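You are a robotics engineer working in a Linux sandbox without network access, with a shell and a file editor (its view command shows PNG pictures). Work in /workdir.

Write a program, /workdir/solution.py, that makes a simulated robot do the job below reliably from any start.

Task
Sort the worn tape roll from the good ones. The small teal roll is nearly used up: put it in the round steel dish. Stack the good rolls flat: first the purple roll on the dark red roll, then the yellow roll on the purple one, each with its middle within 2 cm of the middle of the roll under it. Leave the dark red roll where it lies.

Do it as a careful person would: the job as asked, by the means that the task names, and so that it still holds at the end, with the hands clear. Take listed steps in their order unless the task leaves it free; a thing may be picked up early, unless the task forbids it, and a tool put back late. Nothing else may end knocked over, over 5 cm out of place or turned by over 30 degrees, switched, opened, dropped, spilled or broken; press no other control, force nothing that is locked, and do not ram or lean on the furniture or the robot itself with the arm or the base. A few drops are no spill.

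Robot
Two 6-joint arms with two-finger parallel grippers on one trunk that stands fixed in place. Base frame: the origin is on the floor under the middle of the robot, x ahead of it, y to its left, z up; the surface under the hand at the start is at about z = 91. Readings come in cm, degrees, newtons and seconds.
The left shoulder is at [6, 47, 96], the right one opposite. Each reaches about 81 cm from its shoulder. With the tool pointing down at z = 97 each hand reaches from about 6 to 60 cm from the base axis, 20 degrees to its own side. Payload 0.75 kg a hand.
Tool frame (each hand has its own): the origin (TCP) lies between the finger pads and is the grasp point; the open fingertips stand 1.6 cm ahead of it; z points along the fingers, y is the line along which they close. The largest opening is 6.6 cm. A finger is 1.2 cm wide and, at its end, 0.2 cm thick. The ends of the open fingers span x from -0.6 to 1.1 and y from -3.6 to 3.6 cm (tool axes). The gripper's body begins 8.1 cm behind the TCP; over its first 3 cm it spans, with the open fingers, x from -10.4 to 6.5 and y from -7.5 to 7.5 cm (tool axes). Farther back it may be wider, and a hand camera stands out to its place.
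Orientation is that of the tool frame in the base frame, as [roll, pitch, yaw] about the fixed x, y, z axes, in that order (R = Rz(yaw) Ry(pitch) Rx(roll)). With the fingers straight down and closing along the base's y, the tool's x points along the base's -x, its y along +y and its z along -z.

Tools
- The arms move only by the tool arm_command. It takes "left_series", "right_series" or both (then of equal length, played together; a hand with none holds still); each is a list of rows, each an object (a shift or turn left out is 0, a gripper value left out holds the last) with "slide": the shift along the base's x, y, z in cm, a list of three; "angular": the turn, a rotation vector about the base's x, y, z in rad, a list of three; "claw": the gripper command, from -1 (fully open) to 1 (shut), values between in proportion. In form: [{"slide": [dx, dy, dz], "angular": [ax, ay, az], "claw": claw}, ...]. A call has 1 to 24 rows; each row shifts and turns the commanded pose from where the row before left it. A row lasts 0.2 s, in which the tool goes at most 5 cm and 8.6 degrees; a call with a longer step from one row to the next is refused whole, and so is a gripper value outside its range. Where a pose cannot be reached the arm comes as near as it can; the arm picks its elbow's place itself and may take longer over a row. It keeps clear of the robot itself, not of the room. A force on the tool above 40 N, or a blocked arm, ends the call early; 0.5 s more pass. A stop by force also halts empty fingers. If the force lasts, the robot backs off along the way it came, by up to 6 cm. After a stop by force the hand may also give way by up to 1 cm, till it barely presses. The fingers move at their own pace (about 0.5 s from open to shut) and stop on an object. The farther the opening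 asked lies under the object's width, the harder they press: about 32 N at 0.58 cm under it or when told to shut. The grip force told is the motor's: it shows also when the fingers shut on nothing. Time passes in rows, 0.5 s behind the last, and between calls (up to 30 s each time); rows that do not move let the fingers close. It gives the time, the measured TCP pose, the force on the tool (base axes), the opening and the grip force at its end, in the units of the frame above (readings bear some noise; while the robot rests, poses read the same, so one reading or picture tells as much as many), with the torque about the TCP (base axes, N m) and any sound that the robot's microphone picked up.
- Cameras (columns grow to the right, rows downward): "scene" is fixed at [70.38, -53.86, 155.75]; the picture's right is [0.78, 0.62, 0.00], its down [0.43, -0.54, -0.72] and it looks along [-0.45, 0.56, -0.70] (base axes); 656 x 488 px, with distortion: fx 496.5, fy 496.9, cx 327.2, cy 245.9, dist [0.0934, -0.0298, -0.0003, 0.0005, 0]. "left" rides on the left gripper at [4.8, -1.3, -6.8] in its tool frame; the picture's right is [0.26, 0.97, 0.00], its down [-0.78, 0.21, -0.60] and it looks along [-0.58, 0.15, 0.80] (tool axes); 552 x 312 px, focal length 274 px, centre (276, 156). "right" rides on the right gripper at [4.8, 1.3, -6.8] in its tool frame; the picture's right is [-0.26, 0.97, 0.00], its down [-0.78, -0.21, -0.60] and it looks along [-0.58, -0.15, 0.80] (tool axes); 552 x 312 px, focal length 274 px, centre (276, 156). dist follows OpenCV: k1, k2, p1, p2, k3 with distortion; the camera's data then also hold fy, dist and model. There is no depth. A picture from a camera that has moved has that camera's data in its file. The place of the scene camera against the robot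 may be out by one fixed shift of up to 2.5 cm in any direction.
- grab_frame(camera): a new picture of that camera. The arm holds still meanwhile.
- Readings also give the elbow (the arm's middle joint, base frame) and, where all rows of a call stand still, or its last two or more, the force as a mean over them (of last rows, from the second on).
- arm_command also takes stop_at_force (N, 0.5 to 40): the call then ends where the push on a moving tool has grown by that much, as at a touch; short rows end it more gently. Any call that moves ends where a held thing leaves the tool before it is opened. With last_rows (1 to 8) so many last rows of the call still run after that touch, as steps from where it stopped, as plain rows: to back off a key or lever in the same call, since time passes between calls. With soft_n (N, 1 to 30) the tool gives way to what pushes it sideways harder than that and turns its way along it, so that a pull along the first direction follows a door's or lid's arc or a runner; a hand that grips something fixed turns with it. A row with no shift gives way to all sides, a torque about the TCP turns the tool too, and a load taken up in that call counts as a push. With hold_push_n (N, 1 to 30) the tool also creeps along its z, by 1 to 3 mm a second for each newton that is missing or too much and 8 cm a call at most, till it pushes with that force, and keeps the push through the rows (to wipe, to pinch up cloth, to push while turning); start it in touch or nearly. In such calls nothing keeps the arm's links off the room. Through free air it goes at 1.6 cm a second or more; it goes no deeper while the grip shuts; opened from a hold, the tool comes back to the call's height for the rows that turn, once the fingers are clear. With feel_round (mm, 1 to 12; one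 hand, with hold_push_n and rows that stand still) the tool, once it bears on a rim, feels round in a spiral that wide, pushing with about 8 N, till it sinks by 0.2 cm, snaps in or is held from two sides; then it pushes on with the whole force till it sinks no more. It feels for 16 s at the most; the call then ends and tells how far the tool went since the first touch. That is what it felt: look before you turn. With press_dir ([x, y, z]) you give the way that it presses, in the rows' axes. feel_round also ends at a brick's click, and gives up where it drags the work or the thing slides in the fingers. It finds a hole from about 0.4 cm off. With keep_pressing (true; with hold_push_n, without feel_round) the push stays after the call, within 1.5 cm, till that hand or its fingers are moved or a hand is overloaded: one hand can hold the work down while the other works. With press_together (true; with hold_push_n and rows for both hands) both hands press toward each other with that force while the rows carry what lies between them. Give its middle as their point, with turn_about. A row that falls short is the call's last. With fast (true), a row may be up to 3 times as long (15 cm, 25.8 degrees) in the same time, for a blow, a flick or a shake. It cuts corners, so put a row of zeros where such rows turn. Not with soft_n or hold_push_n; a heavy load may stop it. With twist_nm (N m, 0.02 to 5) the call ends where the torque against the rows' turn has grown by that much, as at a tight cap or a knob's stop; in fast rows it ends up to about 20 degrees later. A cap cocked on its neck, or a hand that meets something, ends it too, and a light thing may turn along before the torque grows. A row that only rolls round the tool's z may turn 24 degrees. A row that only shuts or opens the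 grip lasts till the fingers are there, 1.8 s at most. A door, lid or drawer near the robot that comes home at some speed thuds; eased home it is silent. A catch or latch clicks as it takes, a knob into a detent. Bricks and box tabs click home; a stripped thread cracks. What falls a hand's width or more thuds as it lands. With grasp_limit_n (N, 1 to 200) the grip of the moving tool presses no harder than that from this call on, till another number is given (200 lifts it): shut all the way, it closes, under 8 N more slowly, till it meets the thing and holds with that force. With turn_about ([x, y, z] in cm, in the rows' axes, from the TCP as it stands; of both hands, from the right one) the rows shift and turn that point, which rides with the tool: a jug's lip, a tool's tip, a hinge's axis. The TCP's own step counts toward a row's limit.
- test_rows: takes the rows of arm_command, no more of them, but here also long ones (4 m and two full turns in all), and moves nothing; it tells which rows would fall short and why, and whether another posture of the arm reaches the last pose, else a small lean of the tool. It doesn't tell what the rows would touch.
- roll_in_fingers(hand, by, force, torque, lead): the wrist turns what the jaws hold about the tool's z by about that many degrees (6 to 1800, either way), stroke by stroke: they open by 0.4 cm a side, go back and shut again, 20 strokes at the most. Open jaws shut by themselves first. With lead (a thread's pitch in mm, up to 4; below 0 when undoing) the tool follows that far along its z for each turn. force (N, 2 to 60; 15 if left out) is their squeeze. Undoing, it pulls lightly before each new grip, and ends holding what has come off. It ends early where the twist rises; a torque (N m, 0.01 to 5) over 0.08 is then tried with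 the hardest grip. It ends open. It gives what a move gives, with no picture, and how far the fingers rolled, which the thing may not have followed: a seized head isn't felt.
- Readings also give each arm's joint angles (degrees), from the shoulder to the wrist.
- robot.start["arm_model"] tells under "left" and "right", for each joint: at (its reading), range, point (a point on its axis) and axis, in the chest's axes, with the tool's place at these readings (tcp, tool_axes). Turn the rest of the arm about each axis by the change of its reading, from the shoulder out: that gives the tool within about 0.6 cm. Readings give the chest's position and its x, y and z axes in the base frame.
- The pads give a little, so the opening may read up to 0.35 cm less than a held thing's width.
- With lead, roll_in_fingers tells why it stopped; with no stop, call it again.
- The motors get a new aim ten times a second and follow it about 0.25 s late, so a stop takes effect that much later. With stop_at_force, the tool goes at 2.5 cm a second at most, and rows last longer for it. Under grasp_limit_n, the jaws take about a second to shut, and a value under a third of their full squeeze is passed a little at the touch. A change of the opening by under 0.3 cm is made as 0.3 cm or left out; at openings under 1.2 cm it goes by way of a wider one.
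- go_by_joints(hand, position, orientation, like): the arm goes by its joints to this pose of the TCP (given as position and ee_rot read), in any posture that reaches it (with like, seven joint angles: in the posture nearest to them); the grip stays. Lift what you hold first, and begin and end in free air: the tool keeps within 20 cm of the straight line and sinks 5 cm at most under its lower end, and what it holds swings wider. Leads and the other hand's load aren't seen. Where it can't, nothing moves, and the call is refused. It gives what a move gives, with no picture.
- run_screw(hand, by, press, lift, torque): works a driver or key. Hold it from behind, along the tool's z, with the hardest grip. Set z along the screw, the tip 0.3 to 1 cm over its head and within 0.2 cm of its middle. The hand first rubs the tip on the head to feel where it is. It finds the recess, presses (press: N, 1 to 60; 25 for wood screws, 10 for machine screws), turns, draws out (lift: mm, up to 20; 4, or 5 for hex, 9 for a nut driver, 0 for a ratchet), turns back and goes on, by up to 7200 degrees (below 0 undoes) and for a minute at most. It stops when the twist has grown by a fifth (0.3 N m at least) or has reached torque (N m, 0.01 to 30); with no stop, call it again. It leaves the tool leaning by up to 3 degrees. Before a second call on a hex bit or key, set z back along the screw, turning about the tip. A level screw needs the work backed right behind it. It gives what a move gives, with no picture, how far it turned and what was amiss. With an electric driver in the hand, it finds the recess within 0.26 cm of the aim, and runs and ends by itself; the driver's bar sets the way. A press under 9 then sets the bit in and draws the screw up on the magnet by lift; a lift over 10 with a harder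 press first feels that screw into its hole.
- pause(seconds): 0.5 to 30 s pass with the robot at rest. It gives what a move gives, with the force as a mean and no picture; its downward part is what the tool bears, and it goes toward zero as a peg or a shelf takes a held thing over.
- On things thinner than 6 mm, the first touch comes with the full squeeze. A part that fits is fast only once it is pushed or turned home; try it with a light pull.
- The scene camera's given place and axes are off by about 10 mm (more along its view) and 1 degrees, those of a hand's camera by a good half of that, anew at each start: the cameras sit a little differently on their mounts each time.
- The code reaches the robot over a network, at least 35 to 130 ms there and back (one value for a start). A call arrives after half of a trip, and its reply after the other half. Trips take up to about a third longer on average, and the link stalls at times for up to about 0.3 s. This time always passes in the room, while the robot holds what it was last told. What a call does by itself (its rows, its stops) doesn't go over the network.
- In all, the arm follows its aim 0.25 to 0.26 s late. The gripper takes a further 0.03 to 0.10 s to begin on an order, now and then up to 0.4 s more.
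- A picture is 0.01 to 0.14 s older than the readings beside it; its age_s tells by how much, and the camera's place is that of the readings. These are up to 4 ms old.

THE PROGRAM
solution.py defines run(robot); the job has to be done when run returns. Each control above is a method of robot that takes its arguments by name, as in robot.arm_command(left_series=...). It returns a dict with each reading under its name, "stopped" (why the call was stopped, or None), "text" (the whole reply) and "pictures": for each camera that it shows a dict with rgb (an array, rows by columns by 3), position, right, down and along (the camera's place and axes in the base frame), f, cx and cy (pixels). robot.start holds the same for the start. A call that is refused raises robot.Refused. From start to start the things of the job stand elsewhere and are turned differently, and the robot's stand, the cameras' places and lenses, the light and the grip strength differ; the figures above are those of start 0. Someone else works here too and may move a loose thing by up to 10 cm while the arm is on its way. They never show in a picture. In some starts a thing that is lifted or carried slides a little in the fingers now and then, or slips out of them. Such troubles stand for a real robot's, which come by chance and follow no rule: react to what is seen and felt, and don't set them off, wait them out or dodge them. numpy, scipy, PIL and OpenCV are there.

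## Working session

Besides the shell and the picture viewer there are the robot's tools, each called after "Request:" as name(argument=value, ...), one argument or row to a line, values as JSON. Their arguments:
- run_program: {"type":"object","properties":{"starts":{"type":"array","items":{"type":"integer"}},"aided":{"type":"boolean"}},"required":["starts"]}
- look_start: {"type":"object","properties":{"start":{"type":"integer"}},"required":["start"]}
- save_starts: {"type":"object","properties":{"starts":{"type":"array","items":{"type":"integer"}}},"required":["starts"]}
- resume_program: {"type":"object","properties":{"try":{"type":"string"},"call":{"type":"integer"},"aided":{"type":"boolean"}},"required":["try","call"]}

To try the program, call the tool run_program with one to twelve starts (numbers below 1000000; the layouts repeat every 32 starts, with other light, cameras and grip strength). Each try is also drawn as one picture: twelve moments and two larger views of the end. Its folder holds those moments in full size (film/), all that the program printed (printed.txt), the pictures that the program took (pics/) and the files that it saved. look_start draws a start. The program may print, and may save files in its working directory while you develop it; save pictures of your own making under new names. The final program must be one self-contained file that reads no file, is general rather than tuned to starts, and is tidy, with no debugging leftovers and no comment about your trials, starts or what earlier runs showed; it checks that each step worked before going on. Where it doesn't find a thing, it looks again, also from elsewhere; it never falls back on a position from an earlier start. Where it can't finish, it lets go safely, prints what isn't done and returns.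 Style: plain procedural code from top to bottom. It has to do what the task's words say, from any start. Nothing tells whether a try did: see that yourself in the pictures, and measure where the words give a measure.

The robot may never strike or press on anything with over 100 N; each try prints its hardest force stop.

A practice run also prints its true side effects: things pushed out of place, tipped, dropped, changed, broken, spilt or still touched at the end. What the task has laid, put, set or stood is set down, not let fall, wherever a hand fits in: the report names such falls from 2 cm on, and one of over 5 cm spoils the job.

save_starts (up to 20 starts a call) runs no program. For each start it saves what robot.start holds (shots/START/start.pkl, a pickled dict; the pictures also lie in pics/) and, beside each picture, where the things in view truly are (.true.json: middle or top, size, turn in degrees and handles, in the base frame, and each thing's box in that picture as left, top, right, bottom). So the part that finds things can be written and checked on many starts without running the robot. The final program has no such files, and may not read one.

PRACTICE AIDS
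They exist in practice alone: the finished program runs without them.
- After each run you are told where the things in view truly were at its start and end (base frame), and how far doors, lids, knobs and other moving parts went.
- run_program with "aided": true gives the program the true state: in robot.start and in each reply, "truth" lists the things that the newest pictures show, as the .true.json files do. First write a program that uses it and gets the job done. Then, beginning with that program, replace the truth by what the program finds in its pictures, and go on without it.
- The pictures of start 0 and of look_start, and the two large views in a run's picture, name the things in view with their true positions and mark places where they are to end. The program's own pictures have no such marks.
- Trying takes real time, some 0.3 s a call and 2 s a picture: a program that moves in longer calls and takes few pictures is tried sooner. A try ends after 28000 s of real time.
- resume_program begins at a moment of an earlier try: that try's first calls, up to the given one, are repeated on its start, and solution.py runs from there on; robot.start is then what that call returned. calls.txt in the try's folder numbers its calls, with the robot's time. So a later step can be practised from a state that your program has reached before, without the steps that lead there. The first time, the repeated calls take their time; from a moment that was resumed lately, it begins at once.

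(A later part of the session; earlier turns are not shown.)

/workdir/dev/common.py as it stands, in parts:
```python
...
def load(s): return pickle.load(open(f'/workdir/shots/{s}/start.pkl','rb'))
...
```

```bash
cd /workdir && grep -n -A32 "plan purple" runs/007_start28/trace.txt | cut -c1-260 | head -48; grep "plan\|pick\|lowered" runs/007_start4/trace.txt runs/007_start13/trace.txt | cut -c1-200
```

```text
27:65s #48 plan purple red True {cost=31.00 hand=right skew=20 lean=25} [55.2 -8.2 95.8 0.0 0.0] open [6.61, 6.61]
28-70s #52 p14 right e[0.0 -0.0 0.3 0.5 -2.0 0.4] purple 101/0 x1 (42.2,-13.6,93.4|0.1,1,-0) d(0.2,-0.3,0.0)
29-      descend 3.9>0.35f7 3.5>0.93f8 2.6>1.02f8 1.6>0.94f7 0.6>0.42f7 0.2>0.29f7
30-76s #59 p15 right e[0.0 -0.0 0.3 0.2 -1.8 0.4] purple 59/0 x0 (42.1,-13.6,93.4|0.0,1,-0) d(0.1,-0.3,0.0)
31-76s #59 grip off [-0.0 0.2 0.1] open [4.41, 6.61]
32-78s #60 pick purple True open [1.63, 6.61]
33-81s #63 p16 right e[0.0 -0.0 0.3 0.2 -1.8 0.4] purple* 42/0 x (42.1,-13.6,97.6;1,-1) d(0.2,-0.3,-0.0)
34-86s #65 STOP stopped in row 5 (right hand): the held thing left the tool; the commanded pose is now the measured one
35-86s #65 let go purple open [0.0, 6.61]
36-87s #66 TRUTH purple moved [54.1, -7.7, 94.6] -> [52.4, -6.4, 94.6] tilt 0
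37-96s #72 p17 right e[0.3 -0.1 0.3 1.1 -1.5 0.1] purple 124/0 x4 (52.8,-6.7,95.8|-0.1,-1,-1) d(0.4,-0.3,0.0)  yellow 46/21 x60,58 (54.6,-22.8,90.6;-12,11) d(0.1,-1.9,-2.8)  red 67/14 x1 (55.3,-8.3,93.4|0.0,-4,0) d(0.3,-0.3,0.0)
38-99s #74 p18 right e[0.2 -0.4 0.3 1.3 -1.8 -0.5] purple 132/1 x0 (52.8,-6.9,95.8|0.0,-0,1) d(0.4,-0.5,0.0)  yellow 47/11 x2 (54.7,-21.3,93.4|0.0,1,-1) d(0.2,-0.4,0.0)  red 56/28 x9 (55.3,-8.4,93.4|-0.2,-7,2) d(0.3,-0.4,0.0)
39:99s #74 plan purple red True {cost=31.00 hand=right skew=20 lean=25} [55.3 -8.4 95.8 0.0 0.0] open [6.57, 6.61]
40-104s #78 p19 right e[0.2 -0.3 0.3 0.8 -1.6 0.1] purple 97/0 x1 (52.7,-6.9,95.8|0.0,2,-0) d(0.3,-0.5,0.0)
41-      descend 4.0>0.94f7 3.0>1.83f7 1.2>1.37f4
42-107s #82 p20 right e[0.2 -0.3 0.4 0.3 -1.5 0.1] purple 60/0 x0 (52.7,-6.9,95.8|-0.0,1,-0) d(0.3,-0.5,0.0)
43-107s #82 grip off [0.0 0.1 0.2] open [4.37, 6.61]
44-109s #83 pick purple True open [1.6, 6.61]
45-112s #86 p21 right e[0.2 -0.3 0.4 0.3 -1.5 0.1] purple* 38/0 x (52.6,-7.0,97.2;1,0) d(0.3,-0.6,-0.1)
46-117s #90 p22 right e[0.2 -0.3 0.4 0.3 -1.5 0.1] purple* 41/0 x (55.5,-8.5,97.8;0,-0) d(0.4,-0.6,-0.1) T1
47-117s #91 p23 left e[0.0 0.3 0.1 -1.8 0.3 0.2] purple* 78/19 x1 (55.4,-8.4,97.9;0,-1) d(0.3,-0.5,-0.0) T1  teal 60/8 x1 (54.9,12.4,94.8|-0.2,-1,1) d(0.3,-0.2,0.0)  red 33/26 x2 (55.3,-8.4,93.4|-0.7,-5,-2) d(0.3,-0.4,0.0)
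48-117s #91 aim [-0.0 0.0 0.0 0.0 0.0] open [1.6, 6.61]
49-      descend 2.0>0.99f-4 1.1>0.45f7 0.6>0.52f9 0.1>0.00f11 0.1>0.02f16
50-124s #98 p24 right e[0.2 -0.1 0.4 0.3 -1.7 0.1] purple* 34/0 x (55.4,-8.4,95.8;1,-0) d(0.3,-0.5,0.0)
51-124s #98 lowered True [0.1 0.1 0.0 1.3 -0.4] open [1.56, 6.61]
52-124s #98 let go purple open [1.56, 6.61]
53-128s #101 p25 right e[0.2 -0.1 0.3 0.0 -1.5 0.1] purple 83/10 x0 (55.4,-8.4,95.8|0.1,1,-1) d(0.3,-0.5,0.0)
54-133s #104 p26 left e[0.0 0.3 0.0 -1.8 0.2 -0.2] purple 133/6 x1 (55.4,-8.3,95.8|0.2,1,0) d(0.3,-0.4,0.0)  teal 67/6 x1 (54.9,12.3,94.8|-0.0,-1,2) d(0.3,-0.3,0.0)  yellow 131/6 x0 (54.8,-21.4,93.4|-0.0,-0,-1) d(0.3,-0.5,0.0)
55-139s #107 p27 right e[0.1 -0.4 0.1 -1.1 -1.5 -1.0] purple 139/1 x2 (55.4,-8.2,95.8|0.6,-0,1) d(0.3,-0.3,0.0)  teal 59/28 x60,59 (53.3,5.2,99.2;-9,-5) d(-1.3,-7.4,4.4)  yellow 72/6 x0 (54.8,-21.2,93.4|0.1,-1,0) d(0.3,-0.3,0.0)
56-143s #109 p28 left e[-0.2 0.5 0.2 -2.1 0.8 -0.2] teal 67/27 x29,2 (54.8,12.4,94.8|-0.1,6,0) d(0.2,-0.2,0.0)  dish 0.63 x2 (54.3,11.7,95.2|0.0,0,0) d(0.3,-0.3,0.0)
57-145s #111 p29 left e[-0.3 0.4 0.0 -1.8 -0.6 -0.6] teal 83/2 x4 (54.9,12.5,94.8|0.2,-1,5) d(0.3,-0.1,0.0)
58-145s #111 plan teal dish True {cost=23.66 hand=left skew=20 lean=15} [54.4 11.7 94.8 0.0 0.0] open [6.54, 6.61]
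59-150s #115 p30 left e[-0.1 0.4 0.0 -1.5 0.0 -1.2] teal 58/10 x1 (54.8,12.5,94.8|0.0,-0,-2) d(0.2,-0.1,0.0)
60-      descend 4.0>3.17f6 0.8>0.46f4 0.3>0.36f4
61-153s #119 p31 left e[0.0 0.4 0.1 -1.3 0.9 -1.2] teal 68/2 x1 (54.7,12.6,94.8|0.0,-1,-2) d(0.1,-0.0,0.0)
62-153s #119 grip off [-0.1 0.0 0.0] open [6.54, 4.1]
63-154s #120 pick teal True open [6.54, 1.1]
64-159s #124 p32 left e[0.0 0.4 0.1 -1.3 0.9 -1.2] teal* 47/1 x (54.8,12.3,99.3;0,0) d(-0.0,0.0,0.0)
65-162s #126 p33 left e[0.0 0.4 0.1 -1.3 0.9 -1.2] teal* 47/3 x (54.8,12.3,99.2;0,0) d(0.1,-0.1,0.0)
66-162s #127 p34 right e[0.1 -0.5 0.2 0.1 -1.8 -0.7] teal* 53/6 x1 (54.8,12.2,99.2;-0,-0) d(0.1,-0.1,-0.0)  purple 63/2 x0 (55.4,-8.2,95.8|0.0,-0,1) d(0.3,-0.3,0.0)  dish 0.46 x0 (54.3,11.7,95.2|0.0,0,0) d(0.3,-0.3,0.0)
67-162s #127 aim [0.0 -0.0 0.0 0.0 0.0] open [6.54, 1.1]
68-      descend 4.4>1.29f7 3.1>1.08f1 2.0>1.80f5 0.2>0.26f9 -0.0>0.01f10 -0.1>0.00f12
69-170s #135 p35 left e[0.1 0.3 0.0 -1.4 0.8 -1.3] teal* 53/5 x (55.0,12.2,94.8;-0,-2) d(0.1,-0.1,-0.0)
70-170s #135 lowered True [0.1 0.1 -0.0 -0.3 -2.3] open [6.54, 1.1]
71-170s #135 let go teal open [6.54, 1.1]
runs/007_start4/trace.txt:11s #5 plan teal dish True {cost=29.57 hand=left skew=20 lean=20} [50.6 23.2 94.8 0.0 0.0] open [6.6, 6.6]
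runs/007_start4/trace.txt:19s #12 pick teal True open [6.6, 1.4]
runs/007_start4/trace.txt:40s #31 lowered True [0.2 0.0 0.3 0.3 -2.0] open [6.6, 1.38]
runs/007_start4/trace.txt:61s #45 plan purple red True {cost=31.00 hand=right skew=20 lean=25} [55.3 -8.1 95.8 0.0 0.0] open [6.6, 6.58]
runs/007_start4/trace.txt:73s #57 pick purple True open [1.43, 6.58]
runs/007_start4/trace.txt:90s #72 lowered True [0.2 0.1 0.1 0.4 -1.4] open [1.38, 6.58]
runs/007_start4/trace.txt:109s #85 plan yellow purple True {cost=33.83 hand=right skew=20 lean=25} [55.6 -8.4 98.2 0.0 0.0] open [6.58, 6.58]
runs/007_start4/trace.txt:121s #97 pick yellow True open [1.48, 6.58]
runs/007_start4/trace.txt:139s #113 lowered True [-1.2 -1.2 0.2 1.4 8.0] open [1.25, 6.58]
runs/007_start4/trace.txt:158s #127 plan yellow purple True {cost=35.00 hand=right skew=20 lean=29} [55.6 -8.4 98.2 0.0 0.0] open [6.6, 6.58]
runs/007_start4/trace.txt:170s #138 pick yellow True open [1.74, 6.58]
runs/007_start4/trace.txt:183s #152 lowered True [-0.0 0.1 0.0 -2.4 -2.0] open [1.64, 6.58]
runs/007_start13/trace.txt:13s #6 plan teal dish True {cost=21.00 hand=left skew=20 lean=15} [47.3 26.0 94.8 0.0 0.0] open [6.6, 6.6]
runs/007_start13/trace.txt:23s #16 pick teal True open [6.6, 1.29]
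runs/007_start13/trace.txt:45s #36 lowered True [0.1 -0.0 0.0 0.7 -1.3] open [6.6, 1.14]
runs/007_start13/trace.txt:67s #50 plan purple red True {cost=41.59 hand=left skew=20 lean=35} [55.0 2.5 95.8 0.0 0.0] open [6.6, 6.6]
runs/007_start13/trace.txt:80s #63 pick purple True open [6.6, 1.8]
runs/007_start13/trace.txt:99s #81 lowered True [0.1 -0.1 -0.0 -0.5 -0.9] open [6.6, 1.8]
runs/007_start13/trace.txt:120s #95 plan yellow purple False {cost=21.00 hand=right skew=20 lean=15} [46.0 -6.0 93.4 0.0 0.0] open [6.6, 6.6]
runs/007_start13/trace.txt:132s #107 pick yellow True open [1.35, 6.6]
runs/007_start13/trace.txt:152s #127 lowered True [-0.1 0.3 1.3 2.6 5.5] open [1.32, 6.6]
runs/007_start13/trace.txt:166s #137 plan yellow purple True {cost=44.00 hand=left skew=20 lean=38} [55.1 2.4 98.2 0.0 0.0] open [4.41, 6.6]
runs/007_start13/trace.txt:178s #148 pick yellow True open [4.41, 1.47]
runs/007_start13/trace.txt:199s #168 lowered True [0.2 -0.1 0.0 -0.9 -2.9] open [6.6, 1.41]
```

```bash
cd /workdir/dev && cat > calls.py <<'EOF'
import sys,pickle,glob,numpy as np
from scipy.spatial.transform import Rotation as Ro
st,log=pickle.load(open(glob.glob(f'/workdir/runs/{sys.argv[1]}')[0]+'/log.pkl','rb'))
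a,b=int(sys.argv[2]),int(sys.argv[3]); last=st
np.set_printoptions(precision=2,suppress=True,linewidth=200)
for i,(n,kw,rep) in enumerate(log,1):
    if n=='grab_frame':
        if a<=i<=b: print(i,'grab',kw)
        continue
    if a<=i<=b:
        for h in ('left','right'):
            rows=kw.get(h+'_series')
            if rows:
                s=sum(np.array(r.get('slide',[0,0,0])) for r in rows); w=np.degrees(sum(np.array(r.get('angular',[0,0,0.])) for r in rows))
                R=lambda r:Ro.from_euler('xyz',r[h+'_ee_rot'],degrees=True)
                print(i,h[0],len(rows),'cmd',s,w.round(1),'got',np.subtract(rep[h+'_position'],last[h+'_position']),np.degrees((R(rep)*R(last).inv()).as_rotvec()).round(1),'F',rep[h+'_wrist_force'],'J',rep[h+'_joint angles'],rep['stopped'] or '')
    last=rep
EOF
python3 calls.py 007_start28 111 136; python3 calls.py 007_start5 179 205
```

```text
111 grab {'camera': 'left'}
112 l 2 cmd [0 0 0] [0. 0. 0.] got [-0.05 -0.06 -0.17] [ 0.1 -0.  -0. ] F [-0.5, 0.7, 4.1] J [31.4, 18.9, 0.0, 69.3, 12.9, 60.9, 152.3] 
113 l 6 cmd [ 1.39 -4.13 -8.31] [15.7 12.7  1. ] got [ 1.28 -3.99 -8.8 ] [15.6 12.8  0.6] F [-25.4, 19.8, -9.2] J [36.6, 43.7, 0.0, 39.0, 3.8, 84.8, 161.4] 
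114 l 3 cmd [ 0.11 -0.14  0.49] [ 0.  -0.1  0.6] got [ 0.05 -0.22  0.43] [0.3 0.1 0.4] F [-26.9, 21.1, -9.7] J [36.8, 45.0, 0.0, 35.7, 3.4, 87.0, 162.2] 
115 grab {'camera': 'left'}
116 l 2 cmd [-0.42  0.08 -1.  ] [-0.6 -0.8  0.7] got [-0.32 -0.03 -3.17] [0.6 0.8 0.8] F [29.5, -21.9, 5.6] J [37.1, 44.1, 0.0, 43.3, 3.2, 81.2, 162.9] 
117 l 1 cmd [ 0.01  0.19 -0.48] [-1.2 -1.7 -0.1] got [-0.05  0.08 -0.46] [-1.1 -1.7  0.2] F [26.4, -20.2, 3.7] J [37.1, 41.5, 0.0, 49.3, 3.2, 75.8, 162.8] 
118 l 1 cmd [ 0.   0.  -0.3] [0. 0. 0.] got [-0.08  0.06 -0.36] [0. 0. 0.] F [27.0, -21.0, 4.2] J [37.1, 41.3, 0.0, 50.4, 3.2, 74.9, 162.7] 
119 grab {'camera': 'left'}
120 l 2 cmd [0 0 0] [0. 0. 0.] got [0.   0.02 0.03] [0. 0. 0.] F [15.6, -11.8, 0.6] J [37.1, 41.2, 0.0, 50.4, 3.2, 74.9, 162.6] 
121 l 6 cmd [0.  0.  4.6] [0. 0. 0.] got [ 0.01 -0.06  6.47] [-1.2 -1.4 -0.3] F [-24.5, 18.5, -10.6] J [37.1, 40.9, 0.0, 38.8, 3.2, 85.0, 163.0] 
122 l 4 cmd [-0.01  0.06 -1.87] [1.2 1.4 0.2] got [ 0.06  0.05 -1.08] [0.8 0.9 0.4] F [2.1, -1.6, 4.7] J [37.1, 42.0, 0.0, 38.8, 3.1, 85.2, 163.4] 
123 l 3 cmd [-0.07  0.01 -0.79] [ 0.4  0.5 -0.2] got [-0.02  0.02 -0.92] [0.3 0.6 0. ] F [-5.8, 4.1, 1.1] J [37.1, 42.2, 0.0, 40.0, 3.1, 84.4, 163.4] 
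124 grab {'camera': 'left'}
125 r 12 cmd [14.89 33.15 -1.91] [ 32.6 -21.9  29.6] got [14.69 32.92 -2.19] [ 32.7 -21.8  29.4] F [-14.5, -12.0, -5.0] J [35.9, 17.6, 0.0, 77.9, 55.1, 40.8, 115.3] 
126 grab {'camera': 'left'}
127 grab {'camera': 'right'}
128 l 2 cmd [ 0.01 -0.07 -1.  ] [ 0.2  0.1 -0.6] got [ 0.04 -0.02 -1.3 ] [ 0.2  0.2 -0.2] F [10.3, -7.7, 7.2] J [37.1, 42.4, 0.0, 42.3, 3.0, 82.4, 163.0] 
129 l 2 cmd [ 0.07  0.03 -1.  ] [-0.1 -0.2 -0.4] got [ 0.   -0.07 -1.08] [ 0.1  0.1 -1. ] F [-0.8, -0.9, 1.4] J [37.1, 42.4, 0.0, 44.3, 3.3, 80.6, 161.9] 
130 l 2 cmd [ 0.07  0.1  -1.  ] [-0.2 -0.2  0.6] got [ 0.04  0.1  -1.8 ] [0.2 0.3 0.5] F [16.8, -12.7, 5.4] J [37.0, 42.5, 0.0, 47.5, 3.3, 77.5, 162.2] 
131 l 1 cmd [ 0.   0.  -0.3] [0. 0. 0.] got [ 0.03  0.01 -0.26] [-0.1 -0.2  0.1] F [23.2, -18.2, 9.2] J [37.0, 42.3, 0.0, 48.5, 3.2, 76.6, 162.3] 
132 l 1 cmd [ 0.   0.  -0.3] [0. 0. 0.] got [ 0.02 -0.01 -0.01] [-0.1 -0.1  0. ] F [21.8, -16.8, 9.5] J [37.0, 42.1, 0.0, 48.8, 3.2, 76.3, 162.3] 
133 l 1 cmd [ 0.   0.  -0.3] [0. 0. 0.] got [0.01 0.   0.  ] [-0.2 -0.3  0.1] F [21.2, -14.8, 11.8] J [37.0, 41.9, 0.0, 49.2, 3.2, 75.8, 162.3] 
134 l 1 cmd [0.   0.   0.35] [0. 0. 0.] got [ 0.   -0.01  0.01] [0. 0. 0.] F [-2.0, 1.6, -0.8] J [37.0, 41.9, 0.0, 49.2, 3.2, 75.8, 162.3] 
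135 grab {'camera': 'left'}
136 l 2 cmd [0 0 0] [0. 0. 0.] got [-0.1   0.15  0.17] [ 0.4  0.3 -0.1] F [2.0, -1.7, 3.0] J [37.0, 41.9, 0.0, 48.8, 3.0, 76.7, 162.3] 
179 grab {'camera': 'left'}
180 l 2 cmd [0 0 0] [0. 0. 0.] got [ 0.01 -0.04  0.04] [-0.1 -0.1 -0. ] F [-10.8, 11.5, -3.9] J [47.8, 16.8, 0.0, 73.4, 17.4, 56.9, 153.7] 
181 l 7 cmd [-0.59 -5.1  -9.47] [18.9  6.  -0.2] got [-0.54 -4.97 -9.57] [18.9  5.8 -0.2] F [-17.5, 24.4, -7.5] J [54.6, 39.3, 0.0, 48.8, 5.4, 75.7, 164.8] 
182 grab {'camera': 'left'}
183 l 2 cmd [ 0.13 -0.33 -1.  ] [-0.2  0.1 -0.8] got [-0.03 -0.4  -1.05] [ 0.2  0.5 -1. ] F [-10.8, 14.4, -1.8] J [54.6, 40.9, 0.0, 48.0, 5.9, 75.6, 163.9] 
184 l 2 cmd [ 0.05  0.13 -1.  ] [-0.4 -0.4  0.2] got [ 0.17 -0.14 -1.35] [-0.4 -0.4  0.1] F [8.3, -11.4, 5.7] J [54.6, 40.9, 0.0, 50.6, 5.8, 72.4, 163.7] 
185 l 2 cmd [-0.12  0.27 -0.89] [-0.   0.1  0.1] got [-0.16  0.35 -1.81] [0.8 0.4 0.1] F [12.7, -19.8, 3.7] J [54.6, 41.0, 0.0, 53.8, 5.8, 70.1, 163.4] 
186 grab {'camera': 'left'}
187 l 2 cmd [0 0 0] [0. 0. 0.] got [-0.13  0.05 -0.11] [-0.   0.4  0.3] F [-4.8, 5.8, 0.0] J [54.6, 40.8, 0.0, 54.2, 6.0, 69.9, 163.7] 
188 l 7 cmd [0.  0.  6.6] [0. 0. 0.] got [ 0.1  -0.12  7.82] [-0.9 -0.7 -0.4] F [-19.1, 26.4, -10.9] J [54.5, 41.2, 0.0, 38.8, 5.8, 83.8, 164.7] 
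189 l 3 cmd [-0.1   0.12 -1.22] [1.  0.6 0.4] got [-0.02  0.06 -1.06] [0.6 0.4 0.5] F [-0.7, 0.6, 3.3] J [54.6, 41.2, 0.0, 40.6, 5.7, 82.7, 165.1] 
190 grab {'camera': 'left'}
191 l 5 cmd [ 0.93  5.28 -0.06] [-7.2  7.3  3.6] got [ 0.97  5.13 -2.07] [-5.1  8.5  4.2] F [19.7, -20.8, 3.0] J [47.0, 31.8, 0.0, 62.2, 16.8, 72.9, 160.0] 
192 l 3 cmd [-0.13  0.25  2.01] [-2.6 -1.4 -0.6] got [-0.02  0.23  2.05] [-2.7 -1.3 -0.5] F [19.7, -20.6, 3.1] J [46.5, 29.0, 0.0, 63.5, 18.1, 71.7, 158.4] 
193 l 5 cmd [ 3.95  5.26 -0.04] [ 0.2 -0.3  6.8] got [3.96 5.24 0.06] [ 0.  -0.1  6.4] F [20.2, -17.6, 3.3] J [39.6, 25.9, 0.0, 68.5, 18.3, 70.1, 157.3] 
194 r 2 cmd [0 0 0] [0. 0. 0.] got [-0.03 -0.02 -0.01] [0.  0.1 0. ] F [-3.4, 0.8, -3.5] J [13.6, -25.9, 0.0, 105.0, 10.4, 79.0, 156.4] 
195 r 10 cmd [ 7.82 30.06  2.1 ] [ 33.5 -21.7  32.5] got [ 7.78 29.79  1.53] [ 33.2 -21.   32.4] F [-11.0, -9.8, -4.3] J [37.2, 4.1, 0.0, 89.5, 52.5, 42.1, 120.5] 
196 grab {'camera': 'left'}
197 grab {'camera': 'right'}
198 l 2 cmd [ 0.3   0.33 -1.  ] [ 3.1 -1.8  0.6] got [ 0.35  0.4  -0.7 ] [ 2.7 -2.5  0.7] F [17.6, -14.3, 2.0] J [40.4, 25.5, 0.0, 69.7, 14.2, 68.6, 159.0] 
199 l 2 cmd [-0.16 -0.03 -0.64] [ 0.5  0.8 -0. ] got [-0.16  0.05 -0.29] [0.1 0.4 0.1] F [12.2, -11.3, 0.6] J [40.4, 25.5, 0.0, 70.2, 14.4, 68.4, 159.0] 
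200 l 1 cmd [-0.   -0.08 -0.47] [ 0.4  0.4 -0.1] got [-0.07  0.04 -0.04] [ 0.3  0.1 -0.1] F [4.5, -3.8, 1.2] J [40.5, 25.5, 0.0, 70.3, 14.2, 68.7, 159.1] 
201 l 1 cmd [ 0.07 -0.12 -0.44] [ 0.1  0.4 -0. ] got [-0.1  -0.07 -0.01] [-0.   0.2 -0.1] F [-4.4, 3.7, 0.4] J [40.6, 25.5, 0.0, 70.3, 14.3, 68.8, 159.2] 
202 l 1 cmd [ 0.    0.   -0.44] [0. 0. 0.] got [ 0.11 -0.08 -0.06] [-0.4 -0.4  0.1] F [1.8, -1.9, 2.9] J [40.6, 25.5, 0.0, 70.5, 14.4, 68.0, 159.1] 
203 l 1 cmd [ 0.   0.  -0.4] [0. 0. 0.] got [ 0.   -0.06 -0.11] [-0.2 -0.1 -0.3] F [3.3, -4.2, 5.8] J [40.6, 25.5, 0.0, 70.7, 14.6, 67.7, 158.7] 
204 l 1 cmd [0.   0.   0.92] [0. 0. 0.] got [-0.26  0.15 -0.01] [ 0.5  0.7 -0.2] F [-14.0, 10.8, -7.3] J [40.6, 25.5, 0.0, 70.5, 14.6, 68.8, 158.7] 
205 grab {'camera': 'left'}
```

```bash
cd /workdir && ls && ls dev && wc -l dev/core.py && sed -n 1,420p dev/core.py
```

```text
dev
pics
runs
shots
solution.py
start0
build.sh
calls.py
col.py
common.py
core.py
core_v1.py
crops.png
crops.py
dish0.py
fing.py
fing2.py
grip.png
lg.py
m.png
mont.py
montage.py
mountX.pkl
ov.py
pose0.py
pose1.py
pose2.py
pose3.py
radii.py
sheet.py
sheet2.py
sheet3.py
sheet_a.png
sheet_b.png
sheet_c.png
sheet_d.png
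t_start.py
tab.py
tab2.py
vis0.py
wrap.py
940 dev/core.py
"""Put the teal tape roll in the steel dish; stack purple on dark red, then yellow on purple.

Each roll is pinched by its wall, one finger in its hole. The hand works with its camera on the
far side and leans back towards its shoulder, which keeps its body off the things behind the
rolls. While one hand sets a roll down, the other one watches from the side. Every sighting
refines both the map of the things and the errors of the cameras' and hands' stated poses.

Lengths are in cm, angles in degrees. A thing's pose is [x, y, z of its top, tilt about x, about y].
"""
import cv2
import numpy as np
from scipy.spatial.transform import Rotation

TABLE = 91.0
HEIGHT = 2.4
CARD = 0.2
# Radii of the tape and of its card core, and the tape's colour. Later rolls may hide earlier ones.
ROLLS = {
    "red": {"outer": 4.89, "core": 3.23, "hue": 352, "spread": 22, "pale": 0.20},
    "purple": {"outer": 4.42, "core": 2.93, "hue": 252, "spread": 28, "pale": 0.15},
    "yellow": {"outer": 4.13, "core": 2.59, "hue": 48, "spread": 11, "pale": 0.40},
    "teal": {"outer": 3.51, "core": 2.35, "hue": 175, "spread": 28, "pale": 0.14},
}
DISH_RADIUS, DISH_HEIGHT, DISH_FLOOR = 7.5, 4.2, 1.4
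DISH_CIRCLES = ((7.5, 4.3), (7.15, 3.6), (6.15, 0.8))
THINGS = ("dish", *ROLLS)
# Each roll, what it is to lie on, and how far off the middle of that it may be left.
STEPS = (("teal", "dish", 3.2), ("purple", "red", 1.4), ("yellow", "purple", 1.4))
ATTEMPTS = 24

SIDE = {"right": 1, "left": -1}
OTHER = {"right": "left", "left": "right"}
FULL_OPENING = 6.6
FINGERTIP = np.array([0.4, 0.0, 1.6])
# The corners at the end of an open finger, and the directions in which its edges run back from them.
FINGER_CORNERS = np.array([[-0.1, 3.28, 1.6], [0.89, 3.44, 1.6], [0.89, 3.28, 1.6]])
FINGER_EDGES = np.array([[-0.338, 0.087, -1], [0.207, 0.417, -1], [0.207, 0.087, -1]])
WRIST, ARM_REACH = 20.0, 59.8
SKEWS = (20, 45, 70)
LEANS = (15, 20, 25, 29, 32, 35, 38)

# Where each camera's six errors and each thing's place lie in the filter, and the errors' spread.
SLOTS = {source: 6 * i + np.arange(6) for i, source in enumerate(("scene", *SIDE))}
SLOTS.update({name: 18 + 2 * i + np.arange(2) for i, name in enumerate(THINGS)})
SCENE_SPREAD, HAND_SPREAD = np.repeat([2.2, 1.0], 3), np.repeat([0.6, 3.0], 3)

UP = np.array([0.0, 0.0, 1.0])
ANGLES = np.linspace(0, 2 * np.pi, 72, endpoint=False)
CIRCLE = np.column_stack([np.cos(ANGLES), np.sin(ANGLES), np.zeros(72)])
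CELL = 0.25
GRID_X, GRID_Y = np.meshgrid(np.arange(12, 76, CELL), np.arange(-54, 54, CELL), indexing="ij")


class GiveUp(Exception):
    """The job cannot be carried on."""


class Slipped(Exception):
    """The held roll has left the fingers."""


# ---------------------------------------------------------------- geometry

def turn(degrees):
    return cv2.Rodrigues(np.radians(np.asarray(degrees, float)))[0]


def turn_vector(matrix):
    return np.degrees(Rotation.from_matrix(matrix).as_rotvec())


def tilt_matrix(pose, most=90):
    return turn(np.r_[pose[3:] * min(1, most / (np.hypot(*pose[3:]) + 1e-9)), 0])


def roll_pose(top, up):
    axis = np.cross(UP, up)
    size = np.linalg.norm(axis)
    return np.r_[top, axis[:2] * np.degrees(np.arctan2(size, up[2])) / max(size, 1e-9)]


def apart(a, b):
    return float(np.hypot(a[0] - b[0], a[1] - b[1]))


def radius_of(name):
    return DISH_RADIUS if name == "dish" else ROLLS[name]["outer"]


def wall_of(name):
    return ROLLS[name]["outer"] - ROLLS[name]["core"] + CARD


def solve(residuals, x, scale):
    """Gauss-Newton steps with Cauchy weights against stray residuals. Gives x and its covariance."""
    for _ in range(3):
        r = residuals(x)
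        slopes = np.column_stack([(residuals(x + d) - r) * 1e3 for d in 1e-3 * np.eye(len(x))])
        weighted = slopes.T / (1 + (r / scale) ** 2)
        covariance = np.linalg.inv(weighted @ slopes + 1e-6 * np.eye(len(x)))
        x = x - covariance @ weighted @ r
    return x, covariance


# ---------------------------------------------------------------- pictures

def camera_of(picture):
    u, _, v = np.linalg.svd(np.array([picture["right"], picture["down"], picture["along"]], float))
    return {"at": np.array(picture["position"], float), "axes": u @ v,
            "focus": np.array([picture["f"], picture.get("fy", picture["f"])]),
            "middle": np.array([picture["cx"], picture["cy"]]) - 0.5,
            "dist": np.array(picture.get("dist", np.zeros(5)), float)}


def corrected(camera, pivot, error):
    """The camera shifted by error[:3] and turned about the pivot by error[3:]."""
    spin = turn(error[3:])
    return dict(camera, at=pivot + error[:3] + spin @ (camera["at"] - pivot), axes=camera["axes"] @ spin.T)


def project(camera, points):
    q = (points - camera["at"]) @ camera["axes"].T
    depth = np.maximum(q[..., 2], 0.01)
    x, y = q[..., 0] / depth, q[..., 1] / depth
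    if camera["dist"].any():
        k1, k2, p1, p2, k3 = camera["dist"]
        r2 = np.minimum(x * x + y * y, 1.5)
        gain = 1 + r2 * (k1 + r2 * (k2 + r2 * k3))
        x, y = (x * gain + 2 * p1 * x * y + p2 * (r2 + 2 * x * x),
                y * gain + 2 * p2 * x * y + p1 * (r2 + 2 * y * y))
    return np.stack([x, y], -1) * camera["focus"] + camera["middle"]


def sample(image, pixels, outside=0):
    return cv2.remap(image, np.clip(pixels, -99, 9999).astype(np.float32), None, cv2.INTER_LINEAR,
                     borderMode=cv2.BORDER_CONSTANT, borderValue=outside)


def edge_normals(camera, points, along, outward):
    """Pixels of outline points, and the unit normals there that point out of the thing."""
    pixels = project(camera, points)
    tangent = project(camera, points + 0.05 * along) - pixels
    normals = np.column_stack([tangent[:, 1], -tangent[:, 0]])
    normals /= np.linalg.norm(normals, axis=1, keepdims=True) + 1e-9
    sense = ((project(camera, points + 0.05 * outward) - pixels) * normals).sum(1)
    return pixels, normals * np.where(sense < 0, -1, 1)[:, None]


def colour_maps(rgb, fingers=0.0):
    """Balance the white on the bench; rate each pixel as each roll's tape, or as hiding that roll."""
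    image = cv2.GaussianBlur(rgb.astype(np.float32) / 255, (0, 0), 0.7)
    some = image[::4, ::4].reshape(-1, 3)
    high, low = some.max(1), some.min(1)
    pale = some[(high > 0.35) & (high < 0.97) & (high - low < 0.3 * high)]
    white = 0.7
    if len(pale) > 100:
        image = image / np.median(pale / pale.mean(1, keepdims=True), 0)
        white = float(np.percentile(pale.max(1), 60))
    hue, saturation, value = cv2.split(cv2.cvtColor(image, cv2.COLOR_RGB2HSV))
    strong = np.clip((saturation * value - 0.02) / 0.03, 0, 1) * (1 - fingers)
    cover = np.maximum(((value < 0.45 * white) & (saturation < 0.16)).astype(np.float32), fingers)
    maps = {"image": image, "light": value / white, "saturation": saturation, "tape": {}, "hidden": {}}
    for name in reversed(ROLLS):
        roll = ROLLS[name]
        off = np.abs((hue - roll["hue"] + 180) % 360 - 180) / roll["spread"]
        tape = np.clip((1.3 - off) / 0.6, 0, 1) * np.clip((saturation / roll["pale"] - 0.6) / 0.8, 0, 1) * strong
        maps["tape"][name], maps["hidden"][name] = tape, cover * (1 - tape)
        cover = np.maximum(cover, tape)
    return maps


def mount_shift(mount, maps):
    """How far a hand's camera sits from its stated place, from the outline of the open fingers."""
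    back, across = np.linspace(0.15, 2.5, 12)[:, None], np.linspace(0.2, 0.8, 6)[:, None]
    points, along, outward = [], [], []
    for mirror in np.array([[1, 1, 1], [1, -1, 1]]):
        for start, way, out, steps in ((FINGER_CORNERS[0], FINGER_EDGES[0], [-1, 0, 0], back),
                                       (FINGER_CORNERS[0], [0.99, 0, 0], [0, 0, 1], across),
                                       (FINGER_CORNERS[1], FINGER_EDGES[1], [1, 0, 0], back)):
            points.append((start + steps * way) * mirror)
            along.append(np.tile(way * mirror, (len(steps), 1)))
            outward.append(np.tile(out, (len(steps), 1)))
    points = np.vstack(points)
    normals = edge_normals(mount, points, np.vstack(along), np.vstack(outward))[1]
    brightness = np.minimum(maps["light"] + np.minimum(maps["saturation"], 0.4) * 0.5, 0.6).astype(np.float32)
    shift = np.zeros(3)
    for step, count, width in ((0.15, 12, 4), (0.04, 5, 2)):
        offsets = np.arange(-count, count + 1) * step
        shifts = shift + np.stack(np.meshgrid(offsets, offsets, offsets), -1).reshape(-1, 3)
        pixels = project(mount, points - shifts[:, None])
        contrast = (sample(brightness, pixels + width * normals) - sample(brightness, pixels - width * normals)).mean(1)
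        shift = shifts[contrast.argmax()]
    return shift


def finger_mask(mount, opening, shape):
    """The pixels of a hand's picture that its own fingers cover."""
    mask = np.zeros(shape, np.float32)
    corners = np.vstack([FINGER_CORNERS, FINGER_CORNERS + 6 * FINGER_EDGES]) - [0, (FULL_OPENING - opening) / 2, 0]
    for mirror in ([1, 1, 1], [1, -1, 1]):
        pixels = project(mount, corners * mirror - mount["shift"])
        cv2.fillConvexPoly(mask, cv2.convexHull(pixels.round().astype(np.int32)), 1)
    return cv2.dilate(mask, np.ones((7, 7)))


# ---------------------------------------------------------------- finding rolls and the dish

def roll_outline(camera, name, pose, near=None):
    """The roll's silhouette and the edge of its core; near tells where its wall faces the camera."""
    tilt = tilt_matrix(pose)
    out = CIRCLE @ tilt.T
    rim = pose[:3] + ROLLS[name]["outer"] * out
    if near is None:
        near = ((camera["at"] - rim) * out).sum(1) > 0
    return np.vstack([rim - HEIGHT * np.outer(near, tilt[:, 2]), pose[:3] + ROLLS[name]["core"] * out]), near


def roll_edges(camera, maps, name, pose, reach):
    """Look for the end of the tape's colour within reach pixels of each point of the outline."""
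    points, near = roll_outline(camera, name, pose)
    out = CIRCLE @ tilt_matrix(pose).T
    along = np.tile(np.roll(out, -18, axis=0), (2, 1))
    pixels, normals = edge_normals(camera, points, along, np.vstack([out, -out]))
    offsets = np.arange(-reach - 3, reach + 3.01, 0.5)
    lines = pixels[:, None] + offsets[:, None] * normals[:, None]
    hidden = sample(maps["hidden"][name], lines, 1) > 0.5
    sums = np.cumsum(sample(maps["tape"][name], lines), 1)
    i = np.arange(6, len(offsets) - 6)
    drop = (sums[:, i - 1] - sums[:, i - 6] - sums[:, i + 5] + sums[:, i]) / 5
    best = np.argmax(drop - 0.15 * np.abs(offsets[i]) / reach, 1)
    rows, at = np.arange(len(pixels)), i[best]
    found = (drop[rows, best] > 0.45) & ~hidden[rows, at + 6]
    colours = sample(maps["image"], lines)[rows[:, None], at[:, None] + np.arange(-5, 6)]
    change = (np.diff(colours, axis=1) ** 2).sum(2) ** 2 + 1e-14
    offset = offsets[at] + change @ (np.arange(10) - 4.5) * 0.5 / change.sum(1)
    middle = len(offsets) // 2
    in_view = ~hidden[:, middle - 6] & ~hidden[:, middle + 6]
    return {"near": near, "found": found, "normals": normals[found], "in_view": in_view,
            "pixels": (pixels + offset[:, None] * normals)[found]}


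def edge_errors(camera, name, pose, edges):
    points = roll_outline(camera, name, pose, edges["near"])[0][edges["found"]]
    return ((project(camera, points) - edges["pixels"]) * edges["normals"]).sum(1)


def sight_noise(camera, pose, across, along, tilt):
    """A sighting's covariance; its errors across and along the line of sight grow with the range."""
    ray = pose[:3] - camera["at"]
    noise = np.diag([(0.08 + across * np.linalg.norm(ray)) ** 2] * 3 + [tilt ** 2] * 2)
    noise[:3, :3] += along ** 2 * np.outer(ray, ray)
    return noise


def fit_roll(camera, maps, name, guess):
    """Fit the roll's pose from a guess. Gives the sighting, or None if too few edges confirm it."""
    pose, slack = np.array(guess, float), np.array([5, 5, 1.2, 4, 4])
    pixels_per_cm = camera["focus"][0] / max(np.linalg.norm(pose[:3] - camera["at"]), 6)
    for span in (1.0, 0.7, 0.4, 0.2, 0.1):
        reach = max(2.0, round(span * pixels_per_cm))
        edges = roll_edges(camera, maps, name, pose, reach)
        if edges["found"].sum() < 16:
            return None
        pose, covariance = solve(lambda x: np.r_[edge_errors(camera, name, x, edges), (x - guess) / slack],
                                 pose, max(1.0, reach / 5))
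    good = np.zeros(len(edges["found"]), bool)
    good[edges["found"]] = np.abs(edge_errors(camera, name, pose, edges)) < 1 + 0.02 * pixels_per_cm
    votes, missing = good.sum(), (edges["in_view"] & ~good).sum()
    if votes < 20 or missing > 1.2 * votes or np.hypot(*pose[3:]) > 60:
        return None
    return {"pose": pose, "noise": 4 * covariance + sight_noise(camera, pose, 0.004, 0.015, 1.5),
            "merit": votes - 0.7 * missing,
            "dbg": f"{votes}/{missing}",  # dev
            }


def plane_pixels(camera, z):
    return project(camera, np.stack([GRID_X, GRID_Y, np.full_like(GRID_X, z)], -1))


def band(inner, outer):
    """A ring on the search grid with the sum 1, and the direction of each of its cells."""
    span = np.arange(-int(outer / CELL) - 1, int(outer / CELL) + 2) * CELL
    x, y = np.meshgrid(span, span, indexing="ij")
    r = np.hypot(x, y)
    ring = np.clip(np.minimum(r - inner, outer - r) / CELL + 0.5, 0, 1)
    return (ring / ring.sum()).astype(np.float32), np.arctan2(y, x).astype(np.float32)


def band_mean(values, kernel):
    return cv2.filter2D(values, -1, kernel, borderType=cv2.BORDER_CONSTANT)


def roll_guesses(camera, maps, name):
    """The two places, at any height of a stack, that look most like a ring of this roll's colour."""
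    outer, core = ROLLS[name]["outer"], ROLLS[name]["core"]
    tops = TABLE + HEIGHT * np.arange(1, 4)
    scores = np.zeros((len(tops), *GRID_X.shape))
    for score, top in zip(scores, tops):
        pixels = plane_pixels(camera, top)
        tape, seen = sample(maps["tape"][name], pixels), 1 - sample(maps["hidden"][name], pixels, 1)
        for weight, inner_radius, outer_radius, least in ((1, core, outer, 0.5), (-1.5, -1, core - 0.3, 0.2),
                                                          (-0.6, outer + 0.3, outer + 1.5, 0.2)):
            kernel = band(inner_radius, outer_radius)[0]
            score += weight * band_mean(tape, kernel) / np.maximum(band_mean(seen, kernel), least)
    guesses = []
    for _ in range(2):
        level, i, j = np.unravel_index(scores.argmax(), scores.shape)
        if scores[level, i, j] > 0.15:
            guesses.append(np.array([GRID_X[i, j], GRID_Y[i, j], tops[level], 0, 0]))
        scores[:, np.hypot(GRID_X - GRID_X[i, j], GRID_Y - GRID_Y[i, j]) < outer] = 0
    return guesses


def find_roll(camera, maps, name, expected):
    """The best sighting of a roll, around its expected pose or anywhere else; or None."""
    if maps["tape"][name].sum() < 40:
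        return None
    guesses = roll_guesses(camera, maps, name)
    if expected is not None:
        guesses += [expected + [x, y, 0, 0, 0] for x, y in ((0, 0), (1.3, 0), (-1.3, 0), (0, 1.3), (0, -1.3))]
    fits = [fit for fit in (fit_roll(camera, maps, name, guess) for guess in guesses) if fit]
    return max(fits, key=lambda fit: fit["merit"], default=None)


def find_dish(camera, maps):
    """The sighting of the dish, where edges run along its rim and its floor; or None."""
    score = 0
    for radius, height in DISH_CIRCLES:
        pixels = plane_pixels(camera, TABLE + height)
        plane = cv2.GaussianBlur(sample(maps["light"], pixels), (0, 0), 0.6)
        grey = sample((maps["saturation"] < 0.3).astype(np.float32), pixels) > 0.5
        gx, gy = cv2.Scharr(plane, -1, 0, 1) / 32, cv2.Scharr(plane, -1, 1, 0) / 32
        weight = cv2.erode(grey.astype(np.float32), np.ones((3, 3))) / (gx * gx + gy * gy + 0.012 ** 2)
        kernel, angle = band(radius - 0.2, radius + 0.2)
        score = score + (band_mean((gx * gx - gy * gy) * weight, kernel * np.cos(2 * angle))
                         + band_mean(2 * gx * gy * weight, kernel * np.sin(2 * angle))) / len(DISH_CIRCLES)
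    i, j = np.unravel_index(score.argmax(), score.shape)
    if score[i, j] < 0.22:
        return None
    pose = np.array([GRID_X[i, j], GRID_Y[i, j], TABLE + DISH_HEIGHT, 0, 0])
    return {"pose": pose, "noise": sight_noise(camera, pose, 0.01, 0.2, 90), "merit": 100 * float(score[i, j]),
            "dbg": f"{score[i, j]:.2f}",  # dev
            }


# ---------------------------------------------------------------- the map of things

def hand_pose(world, hand):
    """Where the hand truly is: its reading, put right by what the cameras have shown."""
    (position, axes), error = world["read"][hand], world["error"][hand]
    return position + error[:3], turn(error[3:]) @ axes


def held_pose(world):
    position, axes = hand_pose(world, world["holder"])
    top, up = world["in_hand"]
    return roll_pose(position + axes @ top, axes @ up)


def note_hold(world, pose):
    position, axes = hand_pose(world, world["holder"])
    world["in_hand"] = axes.T @ (pose[:3] - position), axes.T @ tilt_matrix(pose)[:, 2]


def lying_on(world, base):
    """The pose of a roll that lies on the middle of the base."""
    pose = world["things"][base]
    return np.r_[pose[:2], (TABLE + DISH_FLOOR if base == "dish" else pose[2]) + HEIGHT, 0, 0]


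def resting_height(world, name, pose):
    """The height of a thing's top if it lies flat there, on whatever was laid there before it."""
    earlier = world["order"][:world["order"].index(name)]
    tops = [lying_on(world, other)[2] for other, below in world["things"].items()
            if other in earlier and apart(pose, below) < min(radius_of(other), 4.5)]
    return max(tops, default=TABLE + (DISH_HEIGHT if name == "dish" else HEIGHT))


def place_anew(world, name, pose, spread):
    slot, doubt = SLOTS[name], world["doubt"]
    doubt[slot], doubt[:, slot] = 0, 0
    doubt[slot, slot] = spread ** 2
    world["things"][name] = pose.copy()


def error_slopes(pose, pivot):
    """How a pose changes with the six errors of a frame that turns about the pivot."""
    slopes = np.eye(5, 6)
    slopes[:3, 3:] = np.radians(np.cross(np.eye(3), pose[:3] - pivot)).T
    return slopes


def absorb(world, surprise, slopes, noise, limit):
    """A Kalman step on the errors and the places. Tells whether the surprise was small enough for it."""
    doubt = world["doubt"]
    weight = np.linalg.inv(slopes @ doubt @ slopes.T + noise)
    trace("chi", world, surprise @ weight @ surprise)
    if surprise @ weight @ surprise > limit:
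        return False
    gain = doubt @ slopes.T @ weight
    doubt -= gain @ slopes @ doubt
    change = gain @ surprise
    for source, error in world["error"].items():
        error += change[SLOTS[source]]
    for name, pose in world["things"].items():
        pose[:2] += change[SLOTS[name]]
    return True


def enter(world, source, pivot, name, fit):
    """Enter a sighting in the map. A faint one may only confirm it. Tells whether it was believed."""
    things, holder, pose = world["things"], world["holder"], fit["pose"]
    slopes = np.zeros((5, len(world["doubt"])))
    slopes[:, SLOTS[source]] = -error_slopes(pose, pivot)
    if name == world["held"]:
        if source == holder:
            note_hold(world, pose)
            return True
        slopes[:, SLOTS[holder]] = error_slopes(pose, hand_pose(world, holder)[0])
```

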